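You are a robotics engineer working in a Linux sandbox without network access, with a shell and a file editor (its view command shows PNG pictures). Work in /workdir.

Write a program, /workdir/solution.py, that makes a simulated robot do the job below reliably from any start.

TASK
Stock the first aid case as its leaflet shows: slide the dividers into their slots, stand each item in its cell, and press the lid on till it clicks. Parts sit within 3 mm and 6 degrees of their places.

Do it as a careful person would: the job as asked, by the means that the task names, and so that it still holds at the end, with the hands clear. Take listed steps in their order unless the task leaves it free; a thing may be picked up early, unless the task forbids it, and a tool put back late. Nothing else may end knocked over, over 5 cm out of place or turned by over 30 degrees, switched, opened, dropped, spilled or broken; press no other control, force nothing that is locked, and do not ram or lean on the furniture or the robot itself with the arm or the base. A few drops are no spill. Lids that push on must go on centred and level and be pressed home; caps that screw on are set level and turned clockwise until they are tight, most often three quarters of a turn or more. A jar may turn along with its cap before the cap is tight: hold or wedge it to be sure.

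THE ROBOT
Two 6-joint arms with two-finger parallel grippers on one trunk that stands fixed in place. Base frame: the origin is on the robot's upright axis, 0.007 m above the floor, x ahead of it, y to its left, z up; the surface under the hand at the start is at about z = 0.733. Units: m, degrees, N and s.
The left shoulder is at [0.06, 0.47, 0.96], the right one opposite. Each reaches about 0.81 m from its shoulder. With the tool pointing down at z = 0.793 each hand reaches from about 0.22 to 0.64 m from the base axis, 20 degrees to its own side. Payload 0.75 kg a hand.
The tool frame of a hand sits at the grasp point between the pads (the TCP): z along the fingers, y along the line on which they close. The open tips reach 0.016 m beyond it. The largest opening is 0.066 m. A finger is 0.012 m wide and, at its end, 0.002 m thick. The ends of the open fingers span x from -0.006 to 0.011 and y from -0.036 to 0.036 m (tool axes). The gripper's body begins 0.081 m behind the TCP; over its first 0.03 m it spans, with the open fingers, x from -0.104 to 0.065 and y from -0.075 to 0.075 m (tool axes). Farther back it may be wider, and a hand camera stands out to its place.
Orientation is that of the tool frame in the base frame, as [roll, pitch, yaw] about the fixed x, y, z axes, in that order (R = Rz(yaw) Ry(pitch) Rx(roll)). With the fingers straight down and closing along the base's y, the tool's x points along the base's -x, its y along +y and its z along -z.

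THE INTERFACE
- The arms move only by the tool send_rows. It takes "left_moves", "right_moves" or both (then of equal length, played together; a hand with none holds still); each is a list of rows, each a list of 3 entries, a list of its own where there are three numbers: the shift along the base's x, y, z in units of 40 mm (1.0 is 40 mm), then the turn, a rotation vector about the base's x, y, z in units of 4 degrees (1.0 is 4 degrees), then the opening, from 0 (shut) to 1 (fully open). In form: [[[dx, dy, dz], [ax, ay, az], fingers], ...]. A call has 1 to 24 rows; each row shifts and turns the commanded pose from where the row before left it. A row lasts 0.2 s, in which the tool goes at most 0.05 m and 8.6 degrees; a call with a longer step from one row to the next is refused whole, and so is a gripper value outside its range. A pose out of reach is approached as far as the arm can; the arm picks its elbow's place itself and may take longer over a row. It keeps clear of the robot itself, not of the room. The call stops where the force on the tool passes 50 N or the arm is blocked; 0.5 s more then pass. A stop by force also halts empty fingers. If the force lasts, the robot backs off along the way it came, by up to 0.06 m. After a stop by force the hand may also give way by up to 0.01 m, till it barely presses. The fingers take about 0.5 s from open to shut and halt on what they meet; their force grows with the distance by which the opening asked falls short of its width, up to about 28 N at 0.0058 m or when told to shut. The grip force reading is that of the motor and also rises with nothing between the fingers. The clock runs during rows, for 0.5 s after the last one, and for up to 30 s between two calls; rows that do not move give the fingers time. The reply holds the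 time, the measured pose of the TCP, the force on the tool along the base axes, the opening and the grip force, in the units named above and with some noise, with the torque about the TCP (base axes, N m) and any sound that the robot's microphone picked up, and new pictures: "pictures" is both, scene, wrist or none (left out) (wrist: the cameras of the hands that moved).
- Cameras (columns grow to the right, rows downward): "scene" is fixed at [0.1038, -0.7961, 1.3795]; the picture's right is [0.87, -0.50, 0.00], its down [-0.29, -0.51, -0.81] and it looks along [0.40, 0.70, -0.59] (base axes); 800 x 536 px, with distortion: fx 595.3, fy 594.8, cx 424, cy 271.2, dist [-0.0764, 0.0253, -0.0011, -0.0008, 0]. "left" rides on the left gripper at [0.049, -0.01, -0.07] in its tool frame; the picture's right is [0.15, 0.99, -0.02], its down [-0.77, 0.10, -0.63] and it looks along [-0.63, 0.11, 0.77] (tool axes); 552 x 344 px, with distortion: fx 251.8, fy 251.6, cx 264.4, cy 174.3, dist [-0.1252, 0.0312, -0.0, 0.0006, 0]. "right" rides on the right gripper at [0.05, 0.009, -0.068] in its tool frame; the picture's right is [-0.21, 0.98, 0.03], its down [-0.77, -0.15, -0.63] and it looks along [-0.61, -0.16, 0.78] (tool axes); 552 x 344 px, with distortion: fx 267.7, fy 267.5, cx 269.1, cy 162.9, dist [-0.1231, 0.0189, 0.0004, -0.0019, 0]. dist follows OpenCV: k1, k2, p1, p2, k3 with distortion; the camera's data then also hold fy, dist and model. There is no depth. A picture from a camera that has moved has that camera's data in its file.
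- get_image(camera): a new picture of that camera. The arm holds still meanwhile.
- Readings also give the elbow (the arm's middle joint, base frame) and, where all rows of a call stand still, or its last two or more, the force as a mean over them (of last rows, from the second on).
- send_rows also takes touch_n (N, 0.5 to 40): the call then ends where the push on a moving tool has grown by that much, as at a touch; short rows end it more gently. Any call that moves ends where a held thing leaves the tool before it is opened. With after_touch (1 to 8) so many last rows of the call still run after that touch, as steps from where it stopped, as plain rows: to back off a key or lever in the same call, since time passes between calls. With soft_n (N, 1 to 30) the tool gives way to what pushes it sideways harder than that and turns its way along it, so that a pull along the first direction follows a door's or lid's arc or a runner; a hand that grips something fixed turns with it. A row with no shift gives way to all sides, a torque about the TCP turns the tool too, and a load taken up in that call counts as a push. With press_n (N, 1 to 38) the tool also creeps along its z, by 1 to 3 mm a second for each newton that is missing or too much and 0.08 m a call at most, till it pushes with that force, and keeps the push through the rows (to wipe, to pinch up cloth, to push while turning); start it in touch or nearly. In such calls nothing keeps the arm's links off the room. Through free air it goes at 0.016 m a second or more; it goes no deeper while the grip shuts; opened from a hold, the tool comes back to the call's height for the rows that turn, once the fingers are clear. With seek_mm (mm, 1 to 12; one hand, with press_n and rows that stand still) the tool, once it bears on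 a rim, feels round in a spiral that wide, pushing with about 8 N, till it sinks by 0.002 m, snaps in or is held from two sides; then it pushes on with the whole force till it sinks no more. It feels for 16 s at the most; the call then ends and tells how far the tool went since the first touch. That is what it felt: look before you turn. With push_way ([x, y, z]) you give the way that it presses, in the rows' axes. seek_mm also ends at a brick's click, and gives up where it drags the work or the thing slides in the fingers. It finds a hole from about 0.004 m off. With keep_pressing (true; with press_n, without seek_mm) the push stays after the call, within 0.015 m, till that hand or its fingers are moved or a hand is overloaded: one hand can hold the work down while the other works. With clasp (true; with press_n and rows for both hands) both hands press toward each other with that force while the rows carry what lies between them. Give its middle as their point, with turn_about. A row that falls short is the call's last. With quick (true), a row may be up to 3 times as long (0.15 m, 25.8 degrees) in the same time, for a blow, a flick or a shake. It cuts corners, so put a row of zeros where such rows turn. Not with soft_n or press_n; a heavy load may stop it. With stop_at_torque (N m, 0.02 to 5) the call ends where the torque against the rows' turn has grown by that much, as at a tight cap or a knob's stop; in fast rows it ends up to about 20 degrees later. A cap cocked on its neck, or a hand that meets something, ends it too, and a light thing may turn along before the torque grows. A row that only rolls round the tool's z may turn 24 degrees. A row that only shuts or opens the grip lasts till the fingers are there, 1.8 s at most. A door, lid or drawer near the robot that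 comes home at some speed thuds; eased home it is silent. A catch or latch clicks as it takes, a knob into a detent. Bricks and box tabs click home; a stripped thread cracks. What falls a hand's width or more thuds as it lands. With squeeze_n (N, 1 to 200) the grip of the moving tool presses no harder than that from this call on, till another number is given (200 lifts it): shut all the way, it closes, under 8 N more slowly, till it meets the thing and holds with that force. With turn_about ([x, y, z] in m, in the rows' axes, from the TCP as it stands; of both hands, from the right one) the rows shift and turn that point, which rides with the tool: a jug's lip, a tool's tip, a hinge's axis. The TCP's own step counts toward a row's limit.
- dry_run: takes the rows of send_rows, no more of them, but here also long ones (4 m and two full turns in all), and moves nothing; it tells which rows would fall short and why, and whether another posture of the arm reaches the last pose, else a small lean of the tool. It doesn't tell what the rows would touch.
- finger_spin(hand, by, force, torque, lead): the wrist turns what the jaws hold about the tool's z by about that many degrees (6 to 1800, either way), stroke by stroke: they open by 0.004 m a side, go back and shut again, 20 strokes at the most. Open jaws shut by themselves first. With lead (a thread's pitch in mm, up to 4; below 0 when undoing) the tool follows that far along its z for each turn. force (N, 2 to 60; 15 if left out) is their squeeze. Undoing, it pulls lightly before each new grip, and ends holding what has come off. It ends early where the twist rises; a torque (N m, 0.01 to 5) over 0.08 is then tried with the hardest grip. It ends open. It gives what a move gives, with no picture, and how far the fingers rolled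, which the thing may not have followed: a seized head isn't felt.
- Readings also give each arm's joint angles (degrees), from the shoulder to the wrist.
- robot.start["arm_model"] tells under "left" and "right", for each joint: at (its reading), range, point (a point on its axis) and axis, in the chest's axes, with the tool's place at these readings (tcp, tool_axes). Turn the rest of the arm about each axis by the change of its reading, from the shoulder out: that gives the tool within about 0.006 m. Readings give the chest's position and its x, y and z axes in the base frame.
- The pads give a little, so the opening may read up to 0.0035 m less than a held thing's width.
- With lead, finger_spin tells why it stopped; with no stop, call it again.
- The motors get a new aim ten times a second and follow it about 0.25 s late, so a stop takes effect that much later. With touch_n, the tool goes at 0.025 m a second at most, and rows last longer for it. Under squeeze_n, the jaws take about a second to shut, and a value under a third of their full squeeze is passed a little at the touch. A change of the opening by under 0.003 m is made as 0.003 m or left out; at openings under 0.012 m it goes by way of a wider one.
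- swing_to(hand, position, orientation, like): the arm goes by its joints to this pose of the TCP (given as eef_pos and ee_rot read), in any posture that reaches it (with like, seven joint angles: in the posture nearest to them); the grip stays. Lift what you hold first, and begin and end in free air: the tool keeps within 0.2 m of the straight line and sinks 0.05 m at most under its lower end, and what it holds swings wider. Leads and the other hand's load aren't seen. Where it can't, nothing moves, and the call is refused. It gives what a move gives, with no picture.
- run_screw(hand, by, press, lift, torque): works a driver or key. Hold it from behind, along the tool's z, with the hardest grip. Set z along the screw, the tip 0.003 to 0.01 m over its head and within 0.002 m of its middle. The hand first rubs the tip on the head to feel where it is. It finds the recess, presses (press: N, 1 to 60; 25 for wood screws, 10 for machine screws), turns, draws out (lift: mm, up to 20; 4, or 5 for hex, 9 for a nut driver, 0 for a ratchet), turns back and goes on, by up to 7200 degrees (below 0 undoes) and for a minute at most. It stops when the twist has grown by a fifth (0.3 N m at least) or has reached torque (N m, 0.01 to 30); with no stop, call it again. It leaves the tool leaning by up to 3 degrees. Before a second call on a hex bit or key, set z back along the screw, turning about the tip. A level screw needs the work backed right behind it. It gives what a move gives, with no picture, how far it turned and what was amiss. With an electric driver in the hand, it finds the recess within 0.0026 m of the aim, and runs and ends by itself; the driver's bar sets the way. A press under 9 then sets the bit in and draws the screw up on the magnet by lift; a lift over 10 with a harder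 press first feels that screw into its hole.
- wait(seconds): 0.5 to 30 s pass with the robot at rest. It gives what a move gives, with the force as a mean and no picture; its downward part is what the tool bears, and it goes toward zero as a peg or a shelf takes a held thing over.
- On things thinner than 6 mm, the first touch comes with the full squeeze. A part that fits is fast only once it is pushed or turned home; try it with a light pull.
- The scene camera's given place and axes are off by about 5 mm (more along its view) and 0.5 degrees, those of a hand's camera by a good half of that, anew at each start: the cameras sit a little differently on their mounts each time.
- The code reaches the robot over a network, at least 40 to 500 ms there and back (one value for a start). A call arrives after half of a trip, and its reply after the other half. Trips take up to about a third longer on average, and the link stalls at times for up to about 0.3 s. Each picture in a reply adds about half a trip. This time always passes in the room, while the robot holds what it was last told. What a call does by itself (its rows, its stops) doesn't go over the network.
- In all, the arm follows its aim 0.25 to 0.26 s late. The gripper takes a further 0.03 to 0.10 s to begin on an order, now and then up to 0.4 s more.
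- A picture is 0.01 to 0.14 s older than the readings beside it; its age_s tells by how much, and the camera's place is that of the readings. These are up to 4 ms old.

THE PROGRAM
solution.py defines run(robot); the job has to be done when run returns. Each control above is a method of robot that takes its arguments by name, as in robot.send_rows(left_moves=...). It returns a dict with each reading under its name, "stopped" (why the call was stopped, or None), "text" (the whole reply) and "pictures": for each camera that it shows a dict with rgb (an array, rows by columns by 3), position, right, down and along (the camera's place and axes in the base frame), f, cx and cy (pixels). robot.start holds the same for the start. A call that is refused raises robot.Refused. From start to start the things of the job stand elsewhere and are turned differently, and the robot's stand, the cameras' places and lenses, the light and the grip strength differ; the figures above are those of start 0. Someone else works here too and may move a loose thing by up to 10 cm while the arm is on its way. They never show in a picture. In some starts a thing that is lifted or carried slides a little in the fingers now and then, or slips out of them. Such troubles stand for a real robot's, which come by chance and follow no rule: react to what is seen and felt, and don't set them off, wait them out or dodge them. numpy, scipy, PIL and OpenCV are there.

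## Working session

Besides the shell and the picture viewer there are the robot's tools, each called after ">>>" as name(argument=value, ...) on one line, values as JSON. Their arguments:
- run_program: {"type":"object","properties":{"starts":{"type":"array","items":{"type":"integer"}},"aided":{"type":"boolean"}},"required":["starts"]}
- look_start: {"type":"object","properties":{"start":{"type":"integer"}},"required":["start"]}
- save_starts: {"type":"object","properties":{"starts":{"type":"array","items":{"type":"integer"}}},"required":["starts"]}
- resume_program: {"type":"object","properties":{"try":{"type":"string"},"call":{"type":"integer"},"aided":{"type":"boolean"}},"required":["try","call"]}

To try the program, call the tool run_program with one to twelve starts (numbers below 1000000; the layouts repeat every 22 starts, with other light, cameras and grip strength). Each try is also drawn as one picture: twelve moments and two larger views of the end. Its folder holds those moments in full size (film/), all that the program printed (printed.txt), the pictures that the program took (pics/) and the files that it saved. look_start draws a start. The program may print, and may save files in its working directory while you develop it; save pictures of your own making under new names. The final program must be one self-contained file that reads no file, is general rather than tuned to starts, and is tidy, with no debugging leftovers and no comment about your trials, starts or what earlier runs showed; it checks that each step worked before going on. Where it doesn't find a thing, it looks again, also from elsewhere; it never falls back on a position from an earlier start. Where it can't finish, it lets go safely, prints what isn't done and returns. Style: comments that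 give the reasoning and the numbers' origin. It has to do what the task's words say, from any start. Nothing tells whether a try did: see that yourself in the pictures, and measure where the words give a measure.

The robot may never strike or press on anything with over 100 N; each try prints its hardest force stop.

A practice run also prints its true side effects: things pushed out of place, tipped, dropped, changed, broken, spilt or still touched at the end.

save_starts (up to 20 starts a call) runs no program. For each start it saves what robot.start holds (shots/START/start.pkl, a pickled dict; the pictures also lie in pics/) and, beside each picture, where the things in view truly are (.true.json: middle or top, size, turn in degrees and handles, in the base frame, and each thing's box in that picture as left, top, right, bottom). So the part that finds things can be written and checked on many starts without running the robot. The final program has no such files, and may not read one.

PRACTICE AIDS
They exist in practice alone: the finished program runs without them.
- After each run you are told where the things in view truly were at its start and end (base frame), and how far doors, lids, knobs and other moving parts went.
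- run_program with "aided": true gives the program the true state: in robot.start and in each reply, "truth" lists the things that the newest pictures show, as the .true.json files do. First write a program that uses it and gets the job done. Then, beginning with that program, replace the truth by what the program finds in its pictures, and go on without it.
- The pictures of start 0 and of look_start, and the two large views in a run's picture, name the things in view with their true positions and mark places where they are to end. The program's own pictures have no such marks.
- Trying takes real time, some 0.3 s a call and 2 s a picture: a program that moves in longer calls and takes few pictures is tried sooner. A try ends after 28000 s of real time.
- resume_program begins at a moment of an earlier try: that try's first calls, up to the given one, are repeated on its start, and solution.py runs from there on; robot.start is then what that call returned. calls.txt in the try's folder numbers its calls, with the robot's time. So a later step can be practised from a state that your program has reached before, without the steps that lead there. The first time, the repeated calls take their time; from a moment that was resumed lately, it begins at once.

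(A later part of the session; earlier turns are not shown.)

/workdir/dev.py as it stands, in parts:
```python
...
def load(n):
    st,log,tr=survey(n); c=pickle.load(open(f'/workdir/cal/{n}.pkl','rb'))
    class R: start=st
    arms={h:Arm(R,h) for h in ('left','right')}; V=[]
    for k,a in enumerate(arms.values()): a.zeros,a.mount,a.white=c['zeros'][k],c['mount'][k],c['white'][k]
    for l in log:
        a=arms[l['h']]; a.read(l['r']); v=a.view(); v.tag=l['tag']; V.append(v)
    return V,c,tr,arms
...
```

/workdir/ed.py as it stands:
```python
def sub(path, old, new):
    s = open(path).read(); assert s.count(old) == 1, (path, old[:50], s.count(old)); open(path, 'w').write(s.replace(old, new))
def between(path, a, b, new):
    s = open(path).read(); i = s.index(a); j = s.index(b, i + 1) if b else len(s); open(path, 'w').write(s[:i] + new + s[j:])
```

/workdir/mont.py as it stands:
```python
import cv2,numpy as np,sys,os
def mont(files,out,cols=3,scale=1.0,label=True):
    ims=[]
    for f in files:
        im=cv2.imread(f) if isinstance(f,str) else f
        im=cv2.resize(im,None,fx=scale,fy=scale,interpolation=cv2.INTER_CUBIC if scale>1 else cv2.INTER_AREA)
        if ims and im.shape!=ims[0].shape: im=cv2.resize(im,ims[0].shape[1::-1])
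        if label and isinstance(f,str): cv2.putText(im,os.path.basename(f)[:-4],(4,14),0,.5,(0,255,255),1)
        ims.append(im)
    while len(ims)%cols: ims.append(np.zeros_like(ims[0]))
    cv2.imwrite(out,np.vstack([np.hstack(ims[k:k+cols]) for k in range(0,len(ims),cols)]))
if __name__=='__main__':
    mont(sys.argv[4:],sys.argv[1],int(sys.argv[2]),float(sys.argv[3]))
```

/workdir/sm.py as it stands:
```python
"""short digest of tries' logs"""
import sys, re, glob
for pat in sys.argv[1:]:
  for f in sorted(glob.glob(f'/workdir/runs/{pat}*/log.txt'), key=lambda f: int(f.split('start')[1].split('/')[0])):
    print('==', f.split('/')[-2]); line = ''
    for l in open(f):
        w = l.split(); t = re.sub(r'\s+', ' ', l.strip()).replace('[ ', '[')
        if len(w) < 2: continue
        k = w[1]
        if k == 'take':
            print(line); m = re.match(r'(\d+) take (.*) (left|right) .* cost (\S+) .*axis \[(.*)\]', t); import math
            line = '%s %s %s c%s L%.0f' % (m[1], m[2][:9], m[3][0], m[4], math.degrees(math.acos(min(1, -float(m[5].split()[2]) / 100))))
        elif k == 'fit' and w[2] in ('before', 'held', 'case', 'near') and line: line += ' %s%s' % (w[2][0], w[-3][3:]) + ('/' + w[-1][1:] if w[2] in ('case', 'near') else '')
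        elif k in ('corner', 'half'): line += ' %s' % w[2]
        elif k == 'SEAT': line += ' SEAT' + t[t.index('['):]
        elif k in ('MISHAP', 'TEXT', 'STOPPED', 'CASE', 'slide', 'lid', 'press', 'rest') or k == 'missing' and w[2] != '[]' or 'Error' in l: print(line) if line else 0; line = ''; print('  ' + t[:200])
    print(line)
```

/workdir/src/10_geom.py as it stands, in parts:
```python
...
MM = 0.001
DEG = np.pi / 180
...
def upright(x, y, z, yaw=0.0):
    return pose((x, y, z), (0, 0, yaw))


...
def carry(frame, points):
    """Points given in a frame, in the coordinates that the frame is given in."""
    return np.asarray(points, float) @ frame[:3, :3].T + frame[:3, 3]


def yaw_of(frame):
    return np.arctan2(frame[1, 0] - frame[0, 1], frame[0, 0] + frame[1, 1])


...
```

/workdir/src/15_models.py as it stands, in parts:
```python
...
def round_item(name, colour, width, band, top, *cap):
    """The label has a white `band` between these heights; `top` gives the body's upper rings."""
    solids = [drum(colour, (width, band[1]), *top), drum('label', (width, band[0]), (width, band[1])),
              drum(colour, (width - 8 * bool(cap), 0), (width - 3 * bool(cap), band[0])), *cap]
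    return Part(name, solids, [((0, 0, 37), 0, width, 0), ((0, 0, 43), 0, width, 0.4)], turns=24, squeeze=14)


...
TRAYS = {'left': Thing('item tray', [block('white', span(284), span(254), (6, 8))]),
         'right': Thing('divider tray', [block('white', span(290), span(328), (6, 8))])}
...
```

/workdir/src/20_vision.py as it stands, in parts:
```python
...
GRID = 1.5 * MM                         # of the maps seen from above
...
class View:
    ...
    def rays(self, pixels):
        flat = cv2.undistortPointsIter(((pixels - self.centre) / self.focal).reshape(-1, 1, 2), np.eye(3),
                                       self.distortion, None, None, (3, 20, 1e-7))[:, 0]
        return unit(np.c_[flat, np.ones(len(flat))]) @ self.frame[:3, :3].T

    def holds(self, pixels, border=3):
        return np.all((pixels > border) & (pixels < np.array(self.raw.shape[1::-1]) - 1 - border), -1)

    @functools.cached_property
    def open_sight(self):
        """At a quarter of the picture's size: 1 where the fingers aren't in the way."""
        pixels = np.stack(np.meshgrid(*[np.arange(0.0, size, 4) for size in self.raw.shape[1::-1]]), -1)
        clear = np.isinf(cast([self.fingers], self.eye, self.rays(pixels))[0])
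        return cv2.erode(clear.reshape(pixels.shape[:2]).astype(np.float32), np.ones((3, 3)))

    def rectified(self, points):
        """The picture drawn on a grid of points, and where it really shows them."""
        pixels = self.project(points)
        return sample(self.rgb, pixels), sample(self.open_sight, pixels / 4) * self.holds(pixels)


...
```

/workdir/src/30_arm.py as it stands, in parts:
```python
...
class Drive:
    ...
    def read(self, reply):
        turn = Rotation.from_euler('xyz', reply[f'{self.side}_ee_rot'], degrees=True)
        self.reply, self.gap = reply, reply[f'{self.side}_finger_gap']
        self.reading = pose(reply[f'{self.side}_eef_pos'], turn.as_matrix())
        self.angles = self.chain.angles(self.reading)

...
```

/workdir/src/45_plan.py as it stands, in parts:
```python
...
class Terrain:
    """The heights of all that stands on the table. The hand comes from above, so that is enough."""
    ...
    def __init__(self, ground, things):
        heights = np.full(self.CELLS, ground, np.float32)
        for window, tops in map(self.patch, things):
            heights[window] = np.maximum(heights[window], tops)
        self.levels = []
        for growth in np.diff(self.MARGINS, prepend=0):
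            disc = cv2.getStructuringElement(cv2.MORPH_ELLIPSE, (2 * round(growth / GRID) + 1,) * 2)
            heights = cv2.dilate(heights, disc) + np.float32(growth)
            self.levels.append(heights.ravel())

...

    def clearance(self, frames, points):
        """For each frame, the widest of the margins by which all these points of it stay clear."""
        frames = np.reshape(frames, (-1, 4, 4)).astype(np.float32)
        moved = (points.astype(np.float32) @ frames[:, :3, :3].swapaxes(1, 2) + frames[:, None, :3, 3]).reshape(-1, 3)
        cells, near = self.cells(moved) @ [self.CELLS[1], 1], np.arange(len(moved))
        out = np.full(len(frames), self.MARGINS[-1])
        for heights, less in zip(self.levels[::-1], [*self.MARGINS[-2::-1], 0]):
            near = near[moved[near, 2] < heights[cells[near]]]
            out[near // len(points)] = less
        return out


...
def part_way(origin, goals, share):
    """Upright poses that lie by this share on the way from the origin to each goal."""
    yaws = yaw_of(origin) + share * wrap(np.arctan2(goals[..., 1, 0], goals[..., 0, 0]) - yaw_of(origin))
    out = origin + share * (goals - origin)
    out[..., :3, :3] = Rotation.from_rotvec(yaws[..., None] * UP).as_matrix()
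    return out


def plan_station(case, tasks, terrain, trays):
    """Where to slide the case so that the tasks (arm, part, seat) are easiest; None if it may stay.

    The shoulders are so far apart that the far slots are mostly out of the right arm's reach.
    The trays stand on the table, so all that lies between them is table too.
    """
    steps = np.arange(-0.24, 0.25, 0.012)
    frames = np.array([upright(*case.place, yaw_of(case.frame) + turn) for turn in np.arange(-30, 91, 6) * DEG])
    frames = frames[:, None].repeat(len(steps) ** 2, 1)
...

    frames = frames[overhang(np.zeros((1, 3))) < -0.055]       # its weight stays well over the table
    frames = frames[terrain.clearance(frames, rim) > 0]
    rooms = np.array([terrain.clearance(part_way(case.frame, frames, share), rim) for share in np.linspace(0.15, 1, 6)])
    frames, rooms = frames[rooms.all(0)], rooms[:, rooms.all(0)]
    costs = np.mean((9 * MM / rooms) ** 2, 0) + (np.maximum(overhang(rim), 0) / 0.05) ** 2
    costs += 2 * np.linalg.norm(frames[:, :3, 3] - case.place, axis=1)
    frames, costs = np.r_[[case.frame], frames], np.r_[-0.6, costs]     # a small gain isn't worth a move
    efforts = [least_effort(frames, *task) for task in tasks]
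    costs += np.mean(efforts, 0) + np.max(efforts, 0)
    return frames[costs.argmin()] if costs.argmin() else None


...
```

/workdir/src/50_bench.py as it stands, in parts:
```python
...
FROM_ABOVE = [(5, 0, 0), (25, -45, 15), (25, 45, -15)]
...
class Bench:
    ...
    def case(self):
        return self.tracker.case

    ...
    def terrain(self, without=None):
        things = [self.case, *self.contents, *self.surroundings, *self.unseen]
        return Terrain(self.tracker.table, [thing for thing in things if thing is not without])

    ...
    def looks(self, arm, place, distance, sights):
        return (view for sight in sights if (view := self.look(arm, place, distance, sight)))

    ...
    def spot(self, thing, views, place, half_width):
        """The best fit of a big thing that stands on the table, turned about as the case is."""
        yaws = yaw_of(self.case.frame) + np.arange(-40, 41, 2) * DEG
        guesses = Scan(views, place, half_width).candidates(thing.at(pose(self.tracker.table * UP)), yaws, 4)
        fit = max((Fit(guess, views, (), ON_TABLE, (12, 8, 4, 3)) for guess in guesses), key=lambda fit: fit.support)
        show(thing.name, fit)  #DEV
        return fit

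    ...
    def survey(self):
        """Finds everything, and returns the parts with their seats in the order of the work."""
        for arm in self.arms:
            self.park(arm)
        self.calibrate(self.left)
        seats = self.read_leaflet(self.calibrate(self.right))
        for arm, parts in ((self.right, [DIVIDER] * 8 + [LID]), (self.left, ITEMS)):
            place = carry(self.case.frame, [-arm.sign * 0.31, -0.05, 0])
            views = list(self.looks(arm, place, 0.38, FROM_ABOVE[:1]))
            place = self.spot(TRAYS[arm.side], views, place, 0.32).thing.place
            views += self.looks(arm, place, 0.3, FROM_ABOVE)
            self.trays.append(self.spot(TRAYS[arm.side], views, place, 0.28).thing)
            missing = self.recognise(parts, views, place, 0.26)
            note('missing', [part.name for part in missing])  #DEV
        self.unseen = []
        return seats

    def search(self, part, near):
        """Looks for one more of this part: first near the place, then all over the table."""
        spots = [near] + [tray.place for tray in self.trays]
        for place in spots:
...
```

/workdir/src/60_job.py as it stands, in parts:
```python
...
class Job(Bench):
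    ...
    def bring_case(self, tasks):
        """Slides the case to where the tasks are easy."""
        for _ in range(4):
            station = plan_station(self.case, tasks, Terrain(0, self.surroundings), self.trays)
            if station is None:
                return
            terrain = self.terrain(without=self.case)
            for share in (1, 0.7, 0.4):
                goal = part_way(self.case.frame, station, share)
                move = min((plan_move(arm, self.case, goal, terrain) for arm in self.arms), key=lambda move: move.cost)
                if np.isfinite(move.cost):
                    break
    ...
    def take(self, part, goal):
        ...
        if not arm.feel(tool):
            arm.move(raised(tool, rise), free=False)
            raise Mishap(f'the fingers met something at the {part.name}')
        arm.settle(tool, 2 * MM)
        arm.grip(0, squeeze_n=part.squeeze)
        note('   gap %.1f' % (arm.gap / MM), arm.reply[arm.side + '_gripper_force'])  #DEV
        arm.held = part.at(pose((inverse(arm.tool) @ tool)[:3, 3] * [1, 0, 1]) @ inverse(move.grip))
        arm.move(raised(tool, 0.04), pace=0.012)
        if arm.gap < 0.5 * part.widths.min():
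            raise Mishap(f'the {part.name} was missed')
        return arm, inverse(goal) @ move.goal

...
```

```bash
cd /workdir; python3 sm.py 018
```

```text
== 018_start0
  26 slide left (487.2 9.5 732.3 y-85.7 t0.0) (403.2 -14.5 732.3 y-37.7 t0.0) grip [-36.8 -0. 34.4] cost 1.2

33 divider r c0.8 L15 b84 h85 c80/492 h80 n79/348 8.5 15.2 c83/474 SEAT[-0.2 0.6 -0.1 0. 0.2 -0.5] s0.87
49 divider r c0.7 L10 b84 h85 c82/469 h83 n82/358 9.3 14.6 c83/532 SEAT[-0.3 -0.3 -0.1 0.2 0.1 -0.3] s0.72
64 divider r c0.7 L10 b88 h81 c84/391 h82 n77/279 8.9 14.5 c84/494 SEAT[-2. -0.3 -0.1 0.1 2.2 2.9] s0.66
79 divider r c0.9 L10 b82 h83 c77/278 h81 n72/199 9.9 14.9 c82/383 SEAT[-0.1 0.3 -0.2 0.2 0.1 0.3] s0.82
94 divider r c0.4 L0 b81 h85 c76/559 h80 n75/405 8.2 15.2 c84/535 SEAT[-0.3 1.2 -0.2 -0.3 0.2 -0.7] s0.86
109 divider r c0.4 L0 b87 h81 c80/482 h78 n78/452 9.2 14.1 c83/568 SEAT[-0.6 1.2 -0.2 -0.2 0.2 -0.3] s0.84
124 divider r c0.7 L0 b86 h83 c78/464 h86 n77/440 8.8 15.0 c84/586 SEAT[-0.1 -0.1 -0.1 -0. 0.6 0.3] s0.88
139 divider r c0.3 L0 b80 h84 c75/452 h83 n75/252 8.6 14.3 c82/551 SEAT[-0.3 1. -0.1 -0.1 -0.2 0.3] s0.86
  154 slide left (404.1 -13.6 731.2 y-42.1 t0.0) (380.1 46.4 731.2 y35.9 t0.0) grip [-109. -0. 34.] cost 1.6

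162 exam glov l c0.6 L0 b84 h87 c79/200 h82 n71/126 c79/430 SEAT[0.5 0.5 -0.2 0.2 0. -0. ] s0.88
178 iodine bo l c0.6 L0 b69 h52 c80/314 h53 n72/229 c77/421 SEAT[-1.7 2.5 0.9 2.3 1.9 -0.3] s0.53
194 cotton ba l c0.6 L0 b71 h71 c75/236 h72 n77/201 c75/453 SEAT[0.4 -1. -0.3 -0.3 0.6 -0. ] s0.65
211 cold spra l c0.5 L0 b70 h66 c73/209 h69 n75/181 c75/432 SEAT[0.4 0.4 -0.4 1.1 0.3 -0.5] s0.65
227 alcohol w l c0.8 L0 b92 h82 c58/160 h84 n68/156 c74/316 SEAT[0.5 0.1 0.1 0.2 -0.7 0.5] s0.87
246 eye wash  l c0.6 L5 b67 h61 c78/232 h58 n69/184 c79/429 SEAT[-0.5 -1.7 -0.1 -1. 0.5 0.1] s0.55
262 burn gel  l c0.7 L5 b67 h67 c79/238 h67 n68/160 c77/340 SEAT[0.1 0.3 0.1 0.9 0.4 -0.3] s0.59
280 bandage s l c0.9 L5 b84 h83 c66/210 h83 n70/92 c72/348 SEAT[-0.3 0.4 -0.5 0.3 -0.1 0.4] s0.87
297 gauze pad l c1.0 L5 b86 h87 c72/139 h82 n69/66 c72/290 SEAT[-0.1 1.5 -0.6 0.2 -0.1 0.4] s0.91
314 elastic b l c1.1 L10 b76
  320 MISHAP the elastic bandage was missed

== 018_start5
  26 slide right (584.4 -20.2 739.4 y-103.9 t0.0) (488.4 -20.2 739.4 y-43.9 t0.0) grip [128.3 -44.3 37.4] cost 2.2

34 divider r c1.6 L25 b88 h86 c80/525 h83 n76/448 9.8 14.4 c81/620 SEAT[-0.5 0.6 -0.1 0.1 0.5 -0.3] s0.84
51 divider r c1.5 L20 b88 h83 c79/534 h86 n74/447 9.3 13.9 c81/636 SEAT[0.1 1.2 0. 0.4 0.3 -0.6] s0.78
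67 divider r c1.5 L20 b87 h83 c78/507 h83 n70/346 8.3 16.5 c80/611 SEAT[-1.1 0.4 -0.1 -0. 1. 0.9] s0.62
82 divider r c1.7 L25 b88 h80 c72/377 h84 n67/216 9.0 16.7 c79/489 SEAT[-0.2 1.1 -0.1 0.6 0.2 -0. ] s0.84
97 divider r c0.5 L10 b89 h80 c75/633 h83 n72/589 9.2 16.3 c81/575 SEAT[-0.3 1. -0.1 -0.2 1.1 -0.1] s0.83
112 divider r c0.6 L5 b89 h82 c74/648 h83 n74/636 11.4 16.1 c82/573 SEAT[0.2 1.2 0. -0. 0.3 -0.5] s0.72
128 divider r c1.3 L5 b90 h81 c77/579 h82 n73/655 9.9 16.0 c82/534 SEAT[-2.5 0.8 -0.1 -0. 2.8 3.1] s0.66
143 divider r c0.6 L5 b89 h82 c76/514 h84 n71/421 8.5 14.1 c79/639 SEAT[-2.2 0.7 -0. -0.1 1.9 2.3] s0.76
  158 slide left (496.0 -25.7 738.4 y-48.1 t0.0) (460.0 46.3 738.4 y-18.1 t0.0) grip [-110.4 -0. 34.2] cost 1.6
  166 slide left (463.3 41.3 739.7 y-20.0 t0.0) (391.3 65.3 739.7 y70.0 t0.0) grip [-109. -0. 34.] cost 1.5

174 exam glov l c1.4 L15 b92 h89 c79/169 h88 n73/62 c71/502 SEAT[0.2 -0.6 0. 0. 0.3 -0.5] s0.88
190 iodine bo l c0.5 L0 b71 h64 c82/246 h64 n82/195 c74/467 SEAT[0.3 -0. -0.1 0.3 -0.1 0.1] s0.65
207 cotton ba l c0.6 L0 b74 h68 c77/289 h68 n76/308 c73/408 SEAT[0.2 -1.2 -0.3 1.4 -0.2 -0.1] s0.63
223 cold spra l c0.5 L0 b78 h71 c79/222 h72 n79/248 c74/337 SEAT[-0.6 0.4 -0.9 0.9 -0.1 0.2] s0.67
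239 alcohol w l c2.4 L21 b91 h88 c77/186 h86 n81/140 c71/247 SEAT[0.1 -1. -0.2 0.5 -0.4 -0.5] s0.89
257 eye wash  l c0.8 L10 b68 h66 c80/188 h65 n71/73 c79/270 SEAT[1. 0.6 -0.2 -0.1 -0.3 0.1] s0.67
273 burn gel  l c0.6 L5 b72 h70 c79/229 h67 n72/118 c80/282 SEAT[1.4 0.3 -0.5 0.5 -0.2 -0.3] s0.76
290 bandage s l c0.8 L5 b90 h84 c79/145 h87 n70/92 c76/274 SEAT[0.2 -0. -0.1 0.6 0.2 -0.1] s0.78
309 gauze pad l c1.4 L7 b83 h77 c81/185 h82 n70/45 c71/154 SEAT[0.3 -0.8 -0.6 0.6 0.1 -0.2] s0.89
326 elastic b l c0.5 L0 b80
  332 MISHAP the elastic bandage was missed

335 elastic b l c0.5 L0 b39
  336 MISHAP the elastic bandage is not where it was

339 elastic b l c0.5 L0 b40
  340 MISHAP the elastic bandage is not where it was

== 018_start7
  26 slide left (489.3 111.4 738.4 y-78.0 t0.0) (393.3 63.4 738.4 y-36.0 t0.0) grip [-10.4 0. 34.2] cost 0.6

33 divider r c1.9 L25 b75 h85 c73/496 h85 n79/420 7.2 14.7 c80/574 SEAT[-1.5 0.3 -0.1 0.1 1.6 1.1] s0.73
49 divider r c1.7 L25 b81 h82 c71/466 h86 n78/434 6.7 15.9 c79/594 SEAT[-0.4 0.4 -0.1 0.7 0.3 -0.2] s0.76
64 divider r c1.7 L25 b80 h83 c75/433 h86 n75/364 7.7 13.5 c79/550 SEAT[-0.1 1.1 0.1 0.4 0.6 0. ] s0.81
79 divider r c1.7 L25 b74 h82 c73/327 h82 n71/235 11.2 14.8 c79/463 SEAT[-0.3 1. 0. 1. 0.4 -0.6] s0.82
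95 divider r c0.7 L10 b82 h81 c73/575 h84 n72/562 8.6 13.9 c80/407 SEAT[-0.3 0.9 0.1 0.4 0.2 -0. ] s0.84
110 divider r c0.6 L10 b84 h81 c74/606 h79 n72/617 9.1 13.2 c80/508 SEAT[-0.5 0.2 0. 0.2 0.3 -0.4] s0.76
125 divider r c0.8 L10 b80 h81 c74/590 h79 n71/605 8.5 13.6 c79/482 SEAT[-0.8 0.9 -0. 0. 0.9 0.1] s0.71
140 divider r c0.5 L5 b80 h84 c74/467 h82 n75/435 8.1 14.5 c74/590 SEAT[-0.9 0.5 0. 0.2 0.5 0.4] s0.65
  155 slide left (393.2 61.6 738.3 y-38.3 t0.0) (369.2 73.6 738.3 y51.7 t0.0) grip [-109. -0. 34.] cost 1.6
  158 slide left (393.3 61.0 738.4 y-38.2 t0.0) (369.3 73.0 738.4 y51.8 t0.0) grip [-109. -0. 34.] cost 1.6

165 exam glov l c0.6 L0 b86 h82 c77/252 h74 n74/144 c75/564 SEAT[0.7 -0.9 -0.1 -0. -0.1 0. ] s0.87
183 iodine bo l c0.6 L0 b67 h63 c75/313 h64 n78/276 c74/497 SEAT[-0.4 1.4 0.3 0.9 0. -0.4] s0.48
201 cotton ba l c0.6 L0 b72 h70 c76/378 h68 n74/402 c71/549 SEAT[0.5 0.5 -0.3 0.2 0.2 -0. ] s0.60
218 cold spra l c0.5 L0 b69 h68 c72/189 h65 n72/197 c71/465 SEAT[2.1 -2.3 -0.5 -1.6 -2.5 0.1] s0.49
235 alcohol w l c0.6 L0 b85 h83 c65/164 h86 n66/158 c68/354 SEAT[-1.2 0.3 0.2 0.3 -0.2 0.3] s0.89
253 eye wash  l c0.7 L5 b72 h63 c79/297 h61 n65/121 c77/484 SEAT[1.4 1.4 0.1 -0.1 0.5 -0.2] s0.61
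273 burn gel  l c0.7 L0 b76 h69 c79/249 h66 n73/177 c75/387 SEAT[-0.8 0.8 0.1 0.6 0.2 0.4] s0.68
293 bandage s l c0.7 L0 b87 h76 c68/195 h76 n66/140 c74/374 SEAT[-0.7 -0.3 -0.2 0.4 0.4 -0.3] s0.85
310 gauze pad l c0.6 L0 b89 h78 c76/226 h75 n67/89 c70/337 SEAT[0.1 0.8 -0.5 0.5 -0.2 0.1] s0.91
328 elastic b l c0.6 L0 b76
  334 MISHAP the elastic bandage was missed

== 018_start13
  22 missing ['divider']
  27 slide left (490.3 234.1 733.0 y-67.4 t0.0) (370.3 150.1 733.0 y-25.4 t0.0) grip [-9. 0. 34.] cost 0.5
  34 slide left (375.6 152.3 734.2 y-24.4 t0.0) (327.6 152.3 734.2 y-24.4 t0.0) grip [-9. 0. 34.] cost 0.5

41 divider l c0.8 L10 b86 h80 c73/605 h84 n69/631 9.0 16.1 c73/642 SEAT[0.3 -0.6 -0. 0.2 0.1 -0. ] s0.88
57 divider l c1.2 L5 b19
  58 MISHAP the divider is not where it was

58 divider r c3.4 L40 b88 h86 c74/260 h85 n76/236 6.2 14.1 c85/471 SEAT[-0.2 1.1 0.1 0.3 0.5 -0.5] s0.84
75 divider r c3.4 L40 b84 h82 c70/295 h86 n71/134 7.7 14.5 c80/404 SEAT[-0.1 1. 0.1 0.7 0.3 -0.2] s0.76
90 divider r c3.8 L45 b89 h84 c57/206 h85 n63/78 6.7 14.9 c77/324 SEAT[-0.2 0.6 -0.1 0.5 0.4 0. ] s0.79
107 divider r c1.3 L20 b85 h84 c73/492 h82 n66/387 7.7 14.4 c78/484 SEAT[0. 1.1 -0.1 0.3 0. -1. ] s0.83
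123 divider r c1.2 L20 b85 h78 c71/422 h83 n67/445 10.2 14.5 c78/509 SEAT[0. 1.2 0. 0.2 0.2 -0.9] s0.79
```

```bash
cd /workdir && for s in 0 5 7; do grep -B3 'was missed' runs/018_start$s/log.txt | grep gap; grep -B1 'take elastic' runs/018_start$s/log.txt | head -1; done; grep -e 'fit divider' runs/018_start13/log.txt | head -13; cat > ev.py <<'EOF'
"""ev.py FOLDER: calls in which a thing that isn't near a hand's grip moved (aided tries)"""
import sys, pickle, numpy as np
from scipy.optimize import linear_sum_assignment as lsa
for fo in sys.argv[1:]:
    start, R = pickle.load(open(f'/workdir/runs/{fo}/replies.pkl', 'rb')); last = start['truth']; prev = start
    for i, (_, k, r) in enumerate(R, 1):
        T = r.get('truth') or last
        for name in {t['name'] for t in T}:
            A, B = ([t for t in X if t['name'] == name] for X in (last, T))
            if not A: continue
            D = np.array([[np.linalg.norm(np.subtract(a['centre'], b['centre'])) for b in B] for a in A])
            for a, b in zip(*lsa(D ** .5)):
                held = any(np.linalg.norm(np.subtract(B[b]['centre'], r[s + '_eef_pos'])) < .04 and np.linalg.norm(np.subtract(A[a]['centre'], prev[s + '_eef_pos'])) < .04 for s in ('left', 'right'))
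                if D[a, b] > .0035 and not held: print(fo, i, name, A[a]['centre'], '->', B[b]['centre'], B[b].get('tilt'))
        last, prev = T, r
EOF
python3 ev.py 018_start13 018_start7 | head -30
```

```text
319    gap 14.0 11.9
314 CHECKPOINT 2 cpu 77
331    gap 14.3 12.4
326 CHECKPOINT 2 cpu 74
333    gap 15.3 10.2
328 CHECKPOINT 2 cpu 78
 19    fit divider tray (496.4 -102.4 734.5 y-81.7 t0.0) s0.90 c0.90 n146
 22    fit divider tray (496.0 -102.4 734.6 y-81.6 t0.0) s0.84 c0.89 n590
 22    fit divider (457.0 -226.9 736.0 y90.5 t0.0) s0.78 c0.82 n194
 22    fit divider (427.2 0.8 735.5 y89.0 t0.0) s0.72 c0.84 n257
 22    fit divider (380.2 -29.6 733.5 y113.3 t0.0) s0.77 c0.76 n173
 22    fit divider (411.3 -193.7 731.6 y79.4 t0.0) s0.80 c0.70 n168
 22    fit divider (467.0 -151.2 737.7 y111.1 t0.0) s0.77 c0.60 n338
 22    fit divider (451.2 -89.8 736.9 y101.8 t0.0) s0.73 c0.57 n408
 22    fit divider (373.6 -129.1 736.8 y95.3 t0.0) s0.71 c0.54 n163
 22    fit divider (399.2 -9.4 728.9 y126.1 t0.0) s0.38 c0.36 n117
 22    fit divider (482.4 -241.1 724.3 y82.0 t0.0) s0.43 c0.01 n100
 22    fit divider (350.4 -104.8 738.8 y13.0 t0.0) s0.40 c0.17 n69
 22    fit divider (356.1 -130.2 737.1 y12.0 t0.0) s0.43 c0.20 n71
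018_start13 37 case divider [0.379, -0.035, 0.765] -> [0.384, -0.054, 0.749] 76
018_start13 37 case divider [0.363, -0.073, 0.765] -> [0.365, -0.087, 0.754] 71
018_start7 45 first aid case [0.394, 0.066, 0.757] -> [0.392, 0.063, 0.757] 0
018_start7 60 first aid case [0.393, 0.065, 0.757] -> [0.391, 0.062, 0.757] 0
018_start7 60 case divider [0.373, 0.123, 0.767] -> [0.371, 0.12, 0.767] 0
018_start7 162 first aid case [0.39, 0.06, 0.757] -> [0.375, 0.07, 0.758] 0
018_start7 162 case divider [0.372, 0.119, 0.767] -> [0.384, 0.13, 0.767] 0
018_start7 162 case divider [0.49, 0.026, 0.767] -> [0.4, 0.046, 0.768] 0
018_start7 162 case divider [0.426, -0.014, 0.767] -> [0.348, -0.008, 0.768] 0
018_start7 162 case divider [0.309, 0.079, 0.767] -> [0.315, 0.058, 0.768] 0
018_start7 162 case divider [0.411, 0.088, 0.767] -> [0.418, 0.166, 0.767] 0
018_start7 162 case divider [0.451, 0.057, 0.767] -> [0.452, 0.1, 0.767] 0
018_start7 162 case divider [0.368, 0.033, 0.767] -> [0.383, 0.028, 0.768] 0
018_start7 162 case divider [0.348, 0.048, 0.767] -> [0.35, 0.093, 0.767] 0
018_start7 335 elastic bandage [0.304, 0.399, 0.812] -> [0.303, 0.399, 0.77] None
```

```bash
cd /workdir && python3 - <<'EOF'
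import pickle
start,R=pickle.load(open('runs/018_start13/replies.pkl','rb')); last=None
for i,(_,k,r) in enumerate(R[:42],1):
    s=[(t['centre'][0],t['centre'][1],t['centre'][2],t['tilt']) for t in r['truth'] if 'div' in t['name']][:3]
    if s!=last or 33<i<39: print(i,r['t'],s,list(k)[0][:5],r['left_eef_pos'],r['right_eef_pos'])
    last=s
EOF
ls runs/018_start13/film; python3 mont.py v/a.png 2 .9 $(ls runs/018_start13/d022*all.jpg | head -3) runs/018_start13/d058*before.jpg
```

```text
1 2.6 [(0.379, -0.034, 0.765, 0), (0.363, -0.071, 0.765, 0), (0.372, -0.132, 0.765, 0)] left_ [0.3005, 0.4804, 1.0503] [0.3497, -0.0366, 0.959]
31 153.7 [(0.379, -0.035, 0.765, 0), (0.363, -0.073, 0.765, 0), (0.372, -0.133, 0.765, 0)] left_ [0.3663, 0.1557, 0.7697] [0.2907, -0.4743, 1.052]
34 160.1 [(0.379, -0.035, 0.765, 0), (0.363, -0.073, 0.765, 0), (0.372, -0.133, 0.765, 0)] left_ [0.366, 0.1642, 0.9493] [0.2906, -0.4743, 1.052]
35 164.9 [(0.379, -0.035, 0.765, 0), (0.363, -0.073, 0.765, 0), (0.372, -0.133, 0.765, 0)] left_ [0.3664, 0.1536, 0.8141] [0.2906, -0.4743, 1.052]
36 167.1 [(0.379, -0.035, 0.765, 0), (0.363, -0.073, 0.765, 0), (0.372, -0.133, 0.765, 0)] left_ [0.366, 0.1545, 0.7722] [0.2906, -0.4743, 1.052]
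37 168.1 [(0.384, -0.054, 0.749, 76), (0.365, -0.087, 0.754, 71), (0.372, -0.133, 0.765, 0)] left_ [0.3663, 0.1552, 0.7719] [0.2906, -0.4743, 1.052]
38 173.5 [(0.384, -0.054, 0.749, 78), (0.365, -0.086, 0.753, 66), (0.372, -0.133, 0.765, 0)] left_ [0.3256, 0.1553, 0.772] [0.2906, -0.4743, 1.052]
00_0s.png
01_33s.png
02_54s.png
03_86s.png
04_113s.png
05_154s.png
06_186s.png
07_222s.png
08_263s.png
09_333s.png
10_393s.png
11_445s.png
```

View /workdir/v/a.png

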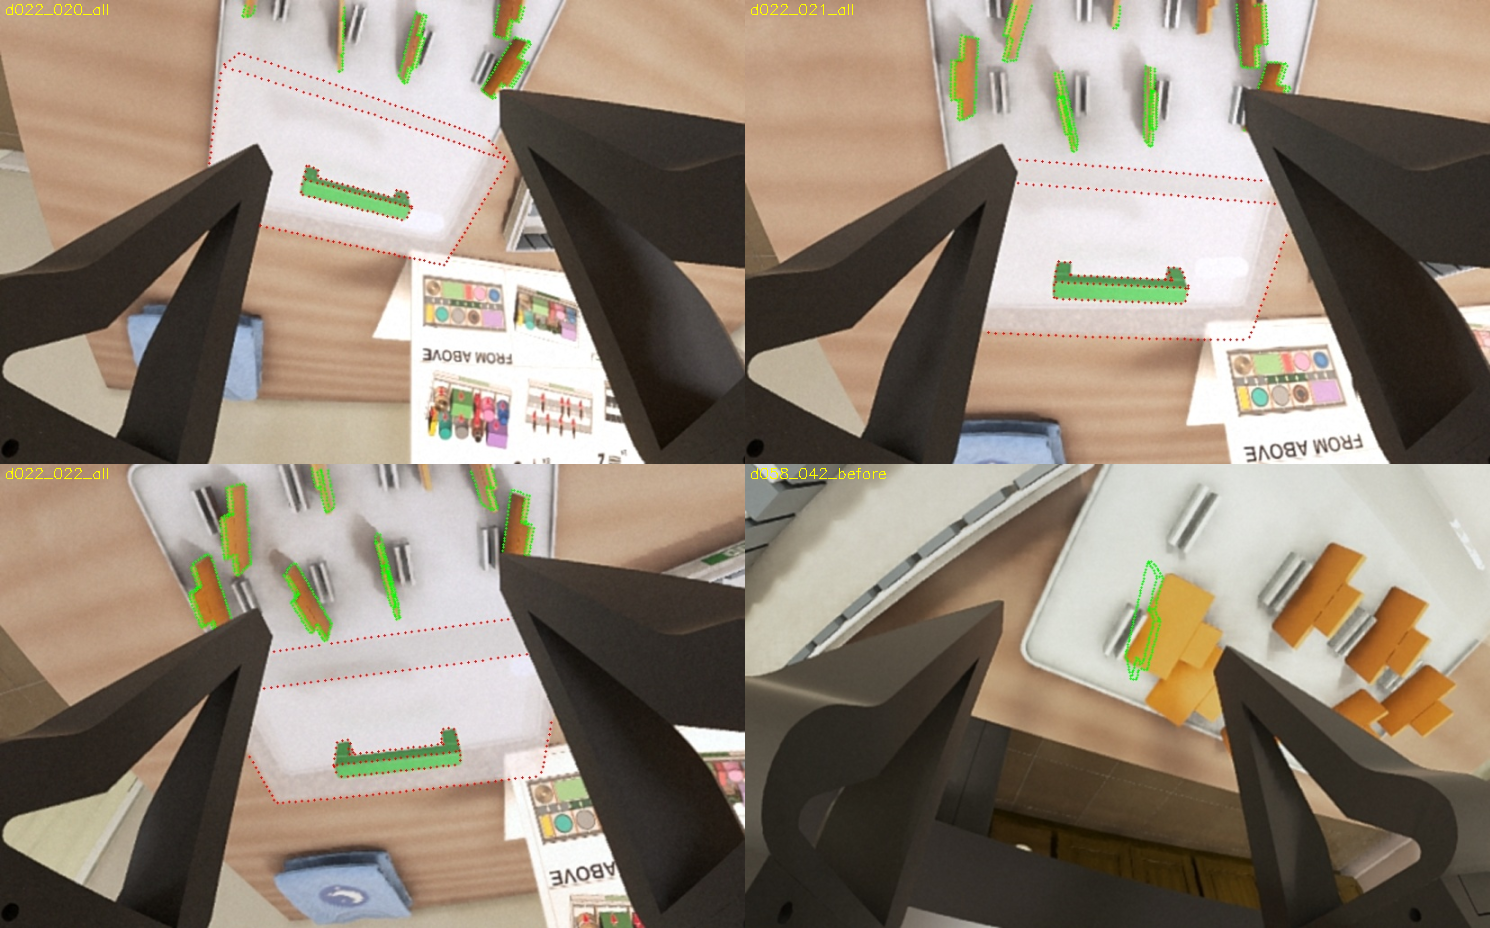

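```bash
cd /workdir
python3 - <<'EOF'
from ed import *
sub('src/15_models.py', "turns=24, squeeze=14)", "turns=24, squeeze=14 if cap else 5)")
sub('src/60_job.py', "arm.gap < 0.5 * part.widths.min()", "arm.gap < 0.4 * part.widths.min()")
sub('src/45_plan.py', "        self.levels = []\n", "        self.bare, self.levels = heights <= np.float32(ground), []\n")
sub('src/45_plan.py', "    def clearance(self", '''    @functools.cached_property
    def distances(self):
        return (ndimage.distance_transform_edt(self.bare) - ndimage.distance_transform_edt(~self.bare)) * GRID

    def room(self, frames, points):
        """For each frame, how far these points of it are from all things, as seen from above."""
        cells = self.cells(points @ frames[:, :2, :3].swapaxes(1, 2) + frames[:, None, :2, 3])
        return self.distances[cells[..., 0], cells[..., 1]].min(1)

    def clearance(self''')
between('src/45_plan.py', "def plan_station(", "    efforts = [least", '''def plan_station(case, tasks, terrain, borders):
    """Where to slide the case so that the tasks (arm, part, seat) are easiest; None if it may stay.

    The shoulders are so far apart that the far slots are mostly out of the right arm's reach.
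    """
    steps = np.arange(-0.24, 0.25, 0.012)
    frames = np.array([upright(*case.place, yaw_of(case.frame) + turn) for turn in np.arange(-30, 91, 6) * DEG])
    frames = frames[:, None].repeat(len(steps) ** 2, 1)
    frames[..., :2, 3] += list(itertools.product(steps, steps))
    frames = frames.reshape(-1, 4, 4)
    rim = np.array([(x, y, 0) for x in np.linspace(-0.128, 0.128, 21) for y in np.linspace(-0.067, 0.067, 11)
                    if abs(x) > 0.127 or abs(y) > 0.066])

    def overhang(points):
        moved = points @ frames[:, :2, :3].swapaxes(1, 2) + frames[:, None, :2, 3]
        return (moved @ borders[:, :2].T + borders[:, 2]).max((1, 2))

    frames = frames[overhang(np.zeros((1, 3))) < -0.055]       # its weight stays well over the table
    # A touch on their tray topples the dividers, so the way has to lead away from whatever is near.
    first = terrain.room(case.frame[None], rim)[0]
    for share in np.linspace(1, 0.1, 10):
        frames = frames[terrain.room(part_way(case.frame, frames, share), rim) >= min(first + (60 * share - 5) * MM, 16 * MM)]
    costs = (12 * MM / terrain.room(frames, rim)) ** 2 + (np.maximum(overhang(rim), 0) / 0.05) ** 2
    costs += 2 * np.linalg.norm(frames[:, :3, 3] - case.place, axis=1)
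    frames, costs = np.r_[[case.frame], frames], np.r_[-0.6, costs]     # a small gain isn't worth a move
''')
sub('src/60_job.py', "Terrain(0, self.surroundings), self.trays)", "Terrain(0, self.surroundings), self.borders)")
sub('src/50_bench.py', """            place = self.spot(TRAYS[arm.side], views, place, 0.32).thing.place
            views += self.looks(arm, place, 0.3, FROM_ABOVE)
""", """            tray = self.spot(TRAYS[arm.side], views, place, 0.32).thing
            place = tray.place
            views += self.looks(arm, carry(tray.frame, [0, -tray.size[1] / 5, 0]), 0.3, FROM_ABOVE)
""")
sub('src/50_bench.py', """        self.unseen = []
        return seats
""", """        self.unseen = []
        # The trays stand on the table, so all that lies between them is table too.
        corners = np.concatenate([carry(thing.frame, thing.corners) for thing in (*self.trays, self.case)])
        self.borders = ConvexHull(corners[:, :2]).equations
        return seats
""")
EOF
cat t_station.py | head -30; printf '018_start0 314\n018_start5 326\n018_start7 328\n' > resume.txt; ./build.sh dev
```

```text
from dev import *
slots=[(k*25-125,35.1) for k in(3,5,7,9)]+[(k*25-125,-35.1) for k in(2,4,5,8)]
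foot=np.array([(x,y,0) for x in np.linspace(-.132,.132,14) for y in np.linspace(-.071,.071,8) if abs(x)>.131 or abs(y)>.07])
for n in range(4,23):
    st,log,tr=survey(n); c=pickle.load(open(f'cal/{n}.pkl','rb')); T=pickle.load(open(f'cal/trays{n}.pkl','rb')); z=c['case'][2,3]
    ch=Chain(st,'right'); cl=Chain(st,'left')
    trays=[Thing('t',[block('x',span(a),span(b),(-100,100))],T[h]) for h,a,b in(('left',290,260),('right',295,335))]
    hull=ConvexHull(np.concatenate([carry(t.frame,t.corners)[:,:2] for t in trays])).equations
    out=[]
    for margin in(.05,.08,.11):
      best=(9,)
      for yaw in yaw_of(c['case'])+np.arange(-10,91,5)*DEG:
        X=np.stack(np.meshgrid(np.arange(.2,.6,.006),np.arange(-.2,.3,.006),[z]),-1).reshape(-1,3)
        X=X[(X[:,:2]@hull[:,:2].T+hull[:,2]).max(1)<-margin]
        F=carry(upright(0,0,0,yaw),foot)
        P=(X[:,None]+F).reshape(-1,3); X=X[np.min([t.distance(P).reshape(len(X),-1).min(1) for t in trays],0)>.008]
        if not len(X): continue
        G=np.array([hand_pose(carry(upright(0,0,0,yaw),[x*MM,y*MM,.045]),yaw+np.pi/2,35*DEG)@pose((0,0,-.014)) for x,y in slots])
        W=np.linalg.norm(ch.wrist(G)+X[:,None],axis=2).max(1); k=W.argmin()
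        if W[k]<best[0]: best=(W[k],X[k],yaw)
      out.append(f'{best[0]:.3f} {best[1][:2]} {best[2]/DEG:.0f}')
    th=pickle.load(open(f'cal/things{n}.pkl','rb')); L=[t[1] for t in th if t[0]=='lid'][0]; d=L[:3,3]-ch.shoulder
    D=[(np.linalg.norm(ch.wrist(hand_pose(np.array(t['centre'])+[0,0,.015],wrap((t['yaw']+90)*DEG,np.pi),35*DEG)@pose((0,0,-.014))))) for t in tr if t['name']=='case divider']
    I=[np.hypot(*(np.array(t['centre'])-cl.shoulder)[:2]) for t in tr if t['name'] in [i.name for i in ITEMS]]
    print(n,c['case'][:2,3],'%.0f'%(yaw_of(c['case'])/DEG),' | '.join(out),'|| lid %.3f %.0f'%(np.hypot(*d[:2]),wrap(yaw_of(L)-np.arctan2(d[1],d[0]),np.pi)/DEG),'div %.3f item %.3f'%(max(D),max(I)))
1649 solution.py
```

>>> resume_program(try="018_start0", call=314, aided=true)

```text
start 0: the program ran to its end; ended at 816 s after 22 calls; force stops 0; side effects: none; picture: runs/019_start0/film.png
truly, at the start (base frame, m): first aid case middle [0.492, 0.014, 0.751], turned -85.0 degrees; case divider middle [0.328, -0.207, 0.759], turned -82.0 degrees; case divider middle [0.338, -0.269, 0.759], turned 93.0 degrees; case divider middle [0.34, -0.345, 0.759], turned 95.0 degrees; case divider middle [0.345, -0.409, 0.759], turned -87.0 degrees; case divider middle [0.397, -0.212, 0.759], turned 95.0 degrees; case divider middle [0.409, -0.285, 0.759], turned 99.0 degrees; case divider middle [0.382, -0.327, 0.759], turned 91.0 degrees; case divider middle [0.413, -0.404, 0.759], turned 95.0 degrees; eye wash bottle middle [0.325, 0.208, 0.77], turned -135.0 degrees; burn gel jar middle [0.336, 0.39, 0.764], turned 94.0 degrees; bandage strip box middle [0.482, 0.225, 0.769], turned -83.0 degrees; gauze pad box middle [0.456, 0.418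, 0.765], turned -165.0 degrees; elastic bandage middle [0.407, 0.246, 0.764]; exam glove box middle [0.476, 0.319, 0.767], turned 62.0 degrees; iodine bottle middle [0.388, 0.347, 0.771], turned -101.0 degrees
truly, at the end (base frame, m): first aid case middle [0.395, 0.038, 0.751], turned 27.0 degrees; case divider middle [0.389, -0.004, 0.761], turned 27.0 degrees; case divider middle [0.38, 0.07, 0.761], turned -153.0 degrees; case divider middle [0.345, -0.028, 0.761], turned 27.0 degrees; case divider middle [0.469, 0.115, 0.761], turned -153.0 degrees; case divider middle [0.425, 0.092, 0.761], turned -153.0 degrees; eye wash bottle middle [0.323, -0.039, 0.773], turned -92.0 degrees; burn gel jar middle [0.368, -0.016, 0.767], turned 110.0 degrees; bandage strip box middle [0.4, 0.001, 0.772], turned 27.0 degrees; gauze pad box middle [0.444, 0.025, 0.768], turned 27.0 degrees; elastic bandage middle [0.407, 0.245, 0.763]; exam glove box middle [0.301, 0.03, 0.77], turned 27.0 degrees; iodine bottle middle [0.359, 0.058, 0.774], turned -104.0 degrees; cotton ball jar middle [0.403, 0.081, 0.767], turned 120.0 degrees; cold spray can middle [0.448, 0.103, 0.775], turned 45.0 degrees; alcohol wipe box middle [0.48, 0.121, 0.769], turned 28.0 degrees
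Not done: the elastic bandage is not to be found.
calls 336 cpu 6
```

```bash
cd /workdir && head -20 runs/019_start0/log.txt | cut -c1-150; python3 - <<'EOF'
import pickle
start,R=pickle.load(open('runs/019_start0/replies.pkl','rb'))
for i,(_,k,r) in enumerate(R[2:8],3): print(i,r['t'],r['left_finger_gap'],r['left_gripper_force'],r['left_eef_pos'],[t for t in r['truth'] if 'elas' in t['name']])
EOF
python3 mont.py v/a.png 2 .9 runs/019_start0/*before.jpg $(ls runs/019_start0/*all.jpg | head -1)
```

```text
314 restored 018_start0 314
314 CHECKPOINT 2 cpu 1
314 take elastic bandage left (403.3 241.8 734.3 y-33.5 t0.0) cost 1.1 tip [ 0.  0. 37.] axis [ 17.4   0.  -98.5]
315    fit before (405.0 241.6 732.3 y-33.7 t0.8) s0.78 c0.94 n206
315    shift [ 1.7 -0.2 -2.  -0.3 -0.7 -0.2]
318       feel [-1.5 -0.7 -0.3  0.   0.3 -0. ]
319    gap 19.0 3.2
320 MISHAP the elastic bandage was missed
323    fit elastic bandage (403.8 242.6 736.3 y0.5 t0.0) s0.46 c0.68 n459
323 take elastic bandage left (403.8 242.6 736.3 y-29.5 t0.0) cost 1.1 tip [ 0.  0. 37.] axis [ 17.4   0.  -98.5]
324    fit before (405.1 241.2 732.3 y-28.6 t0.3) s0.44 c0.71 n203
324    shift [ 1.3 -1.5 -4.1 -0.3 -0.1  0.9]
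324 MISHAP the elastic bandage is not where it was
327    fit elastic bandage (403.8 242.3 736.1 y-2.2 t0.0) s0.43 c0.68 n434
327    fit elastic bandage (346.0 86.1 736.5 y1.6 t0.0) s0.36 c0.62 n275
327    fit elastic bandage (231.7 82.5 737.1 y0.4 t0.0) s0.18 c0.91 n135
327    fit elastic bandage (234.8 142.1 737.5 y3.6 t0.0) s0.10 c0.67 n188
331    fit elastic bandage (258.5 -171.2 735.6 y-3.4 t0.0) s0.26 c0.98 n121
331    fit elastic bandage (623.4 -120.2 741.1 y-1.1 t0.0) s0.25 c0.60 n206
331    fit elastic bandage (342.5 -107.6 735.6 y-1.4 t0.0) s0.14 c0.87 n135
3 757.2 0.054 0.1 [0.4073, 0.2414, 0.8131] [{'name': 'elastic bandage', 'centre': [0.407, 0.246, 0.764], 'corners': [[0.385, 0.242, 0.747], [0.425, 0.232, 0.747], [0.429, 0.25, 0.747], [0.389, 0.259, 0.747]], 'top_z': 0.791}]
4 759.0 0.054 0.1 [0.406, 0.241, 0.7861] [{'name': 'elastic bandage', 'centre': [0.407, 0.246, 0.764], 'corners': [[0.385, 0.242, 0.747], [0.425, 0.232, 0.747], [0.429, 0.25, 0.747], [0.389, 0.259, 0.747]], 'top_z': 0.791}]
5 762.5 0.019 3.2 [0.4062, 0.2415, 0.7855] [{'name': 'elastic bandage', 'centre': [0.407, 0.246, 0.763], 'corners': [[0.385, 0.241, 0.747], [0.425, 0.231, 0.778], [0.43, 0.25, 0.737], [0.388, 0.26, 0.778]], 'top_z': 0.79}]
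6 764.3 0.016 6.2 [0.4076, 0.2424, 0.8261] [{'name': 'elastic bandage', 'centre': [0.407, 0.246, 0.802], 'corners': [[0.386, 0.242, 0.775], [0.426, 0.231, 0.83], [0.43, 0.251, 0.776], [0.389, 0.26, 0.819]], 'top_z': 0.831}]
7 767.3 0.066 0.0 [0.3993, 0.2518, 0.9109] [{'name': 'elastic bandage', 'centre': [0.407, 0.245, 0.763], 'corners': [[0.385, 0.24, 0.737], [0.425, 0.231, 0.757], [0.429, 0.249, 0.737], [0.389, 0.259, 0.79]], 'top_z': 0.79}]
8 770.0 0.066 0.1 [0.3952, 0.3159, 0.898] [{'name': 'elastic bandage', 'centre': [0.407, 0.245, 0.763], 'corners': [[0.385, 0.24, 0.737], [0.425, 0.231, 0.757], [0.429, 0.249, 0.737], [0.389, 0.259, 0.79]], 'top_z': 0.79}]
```

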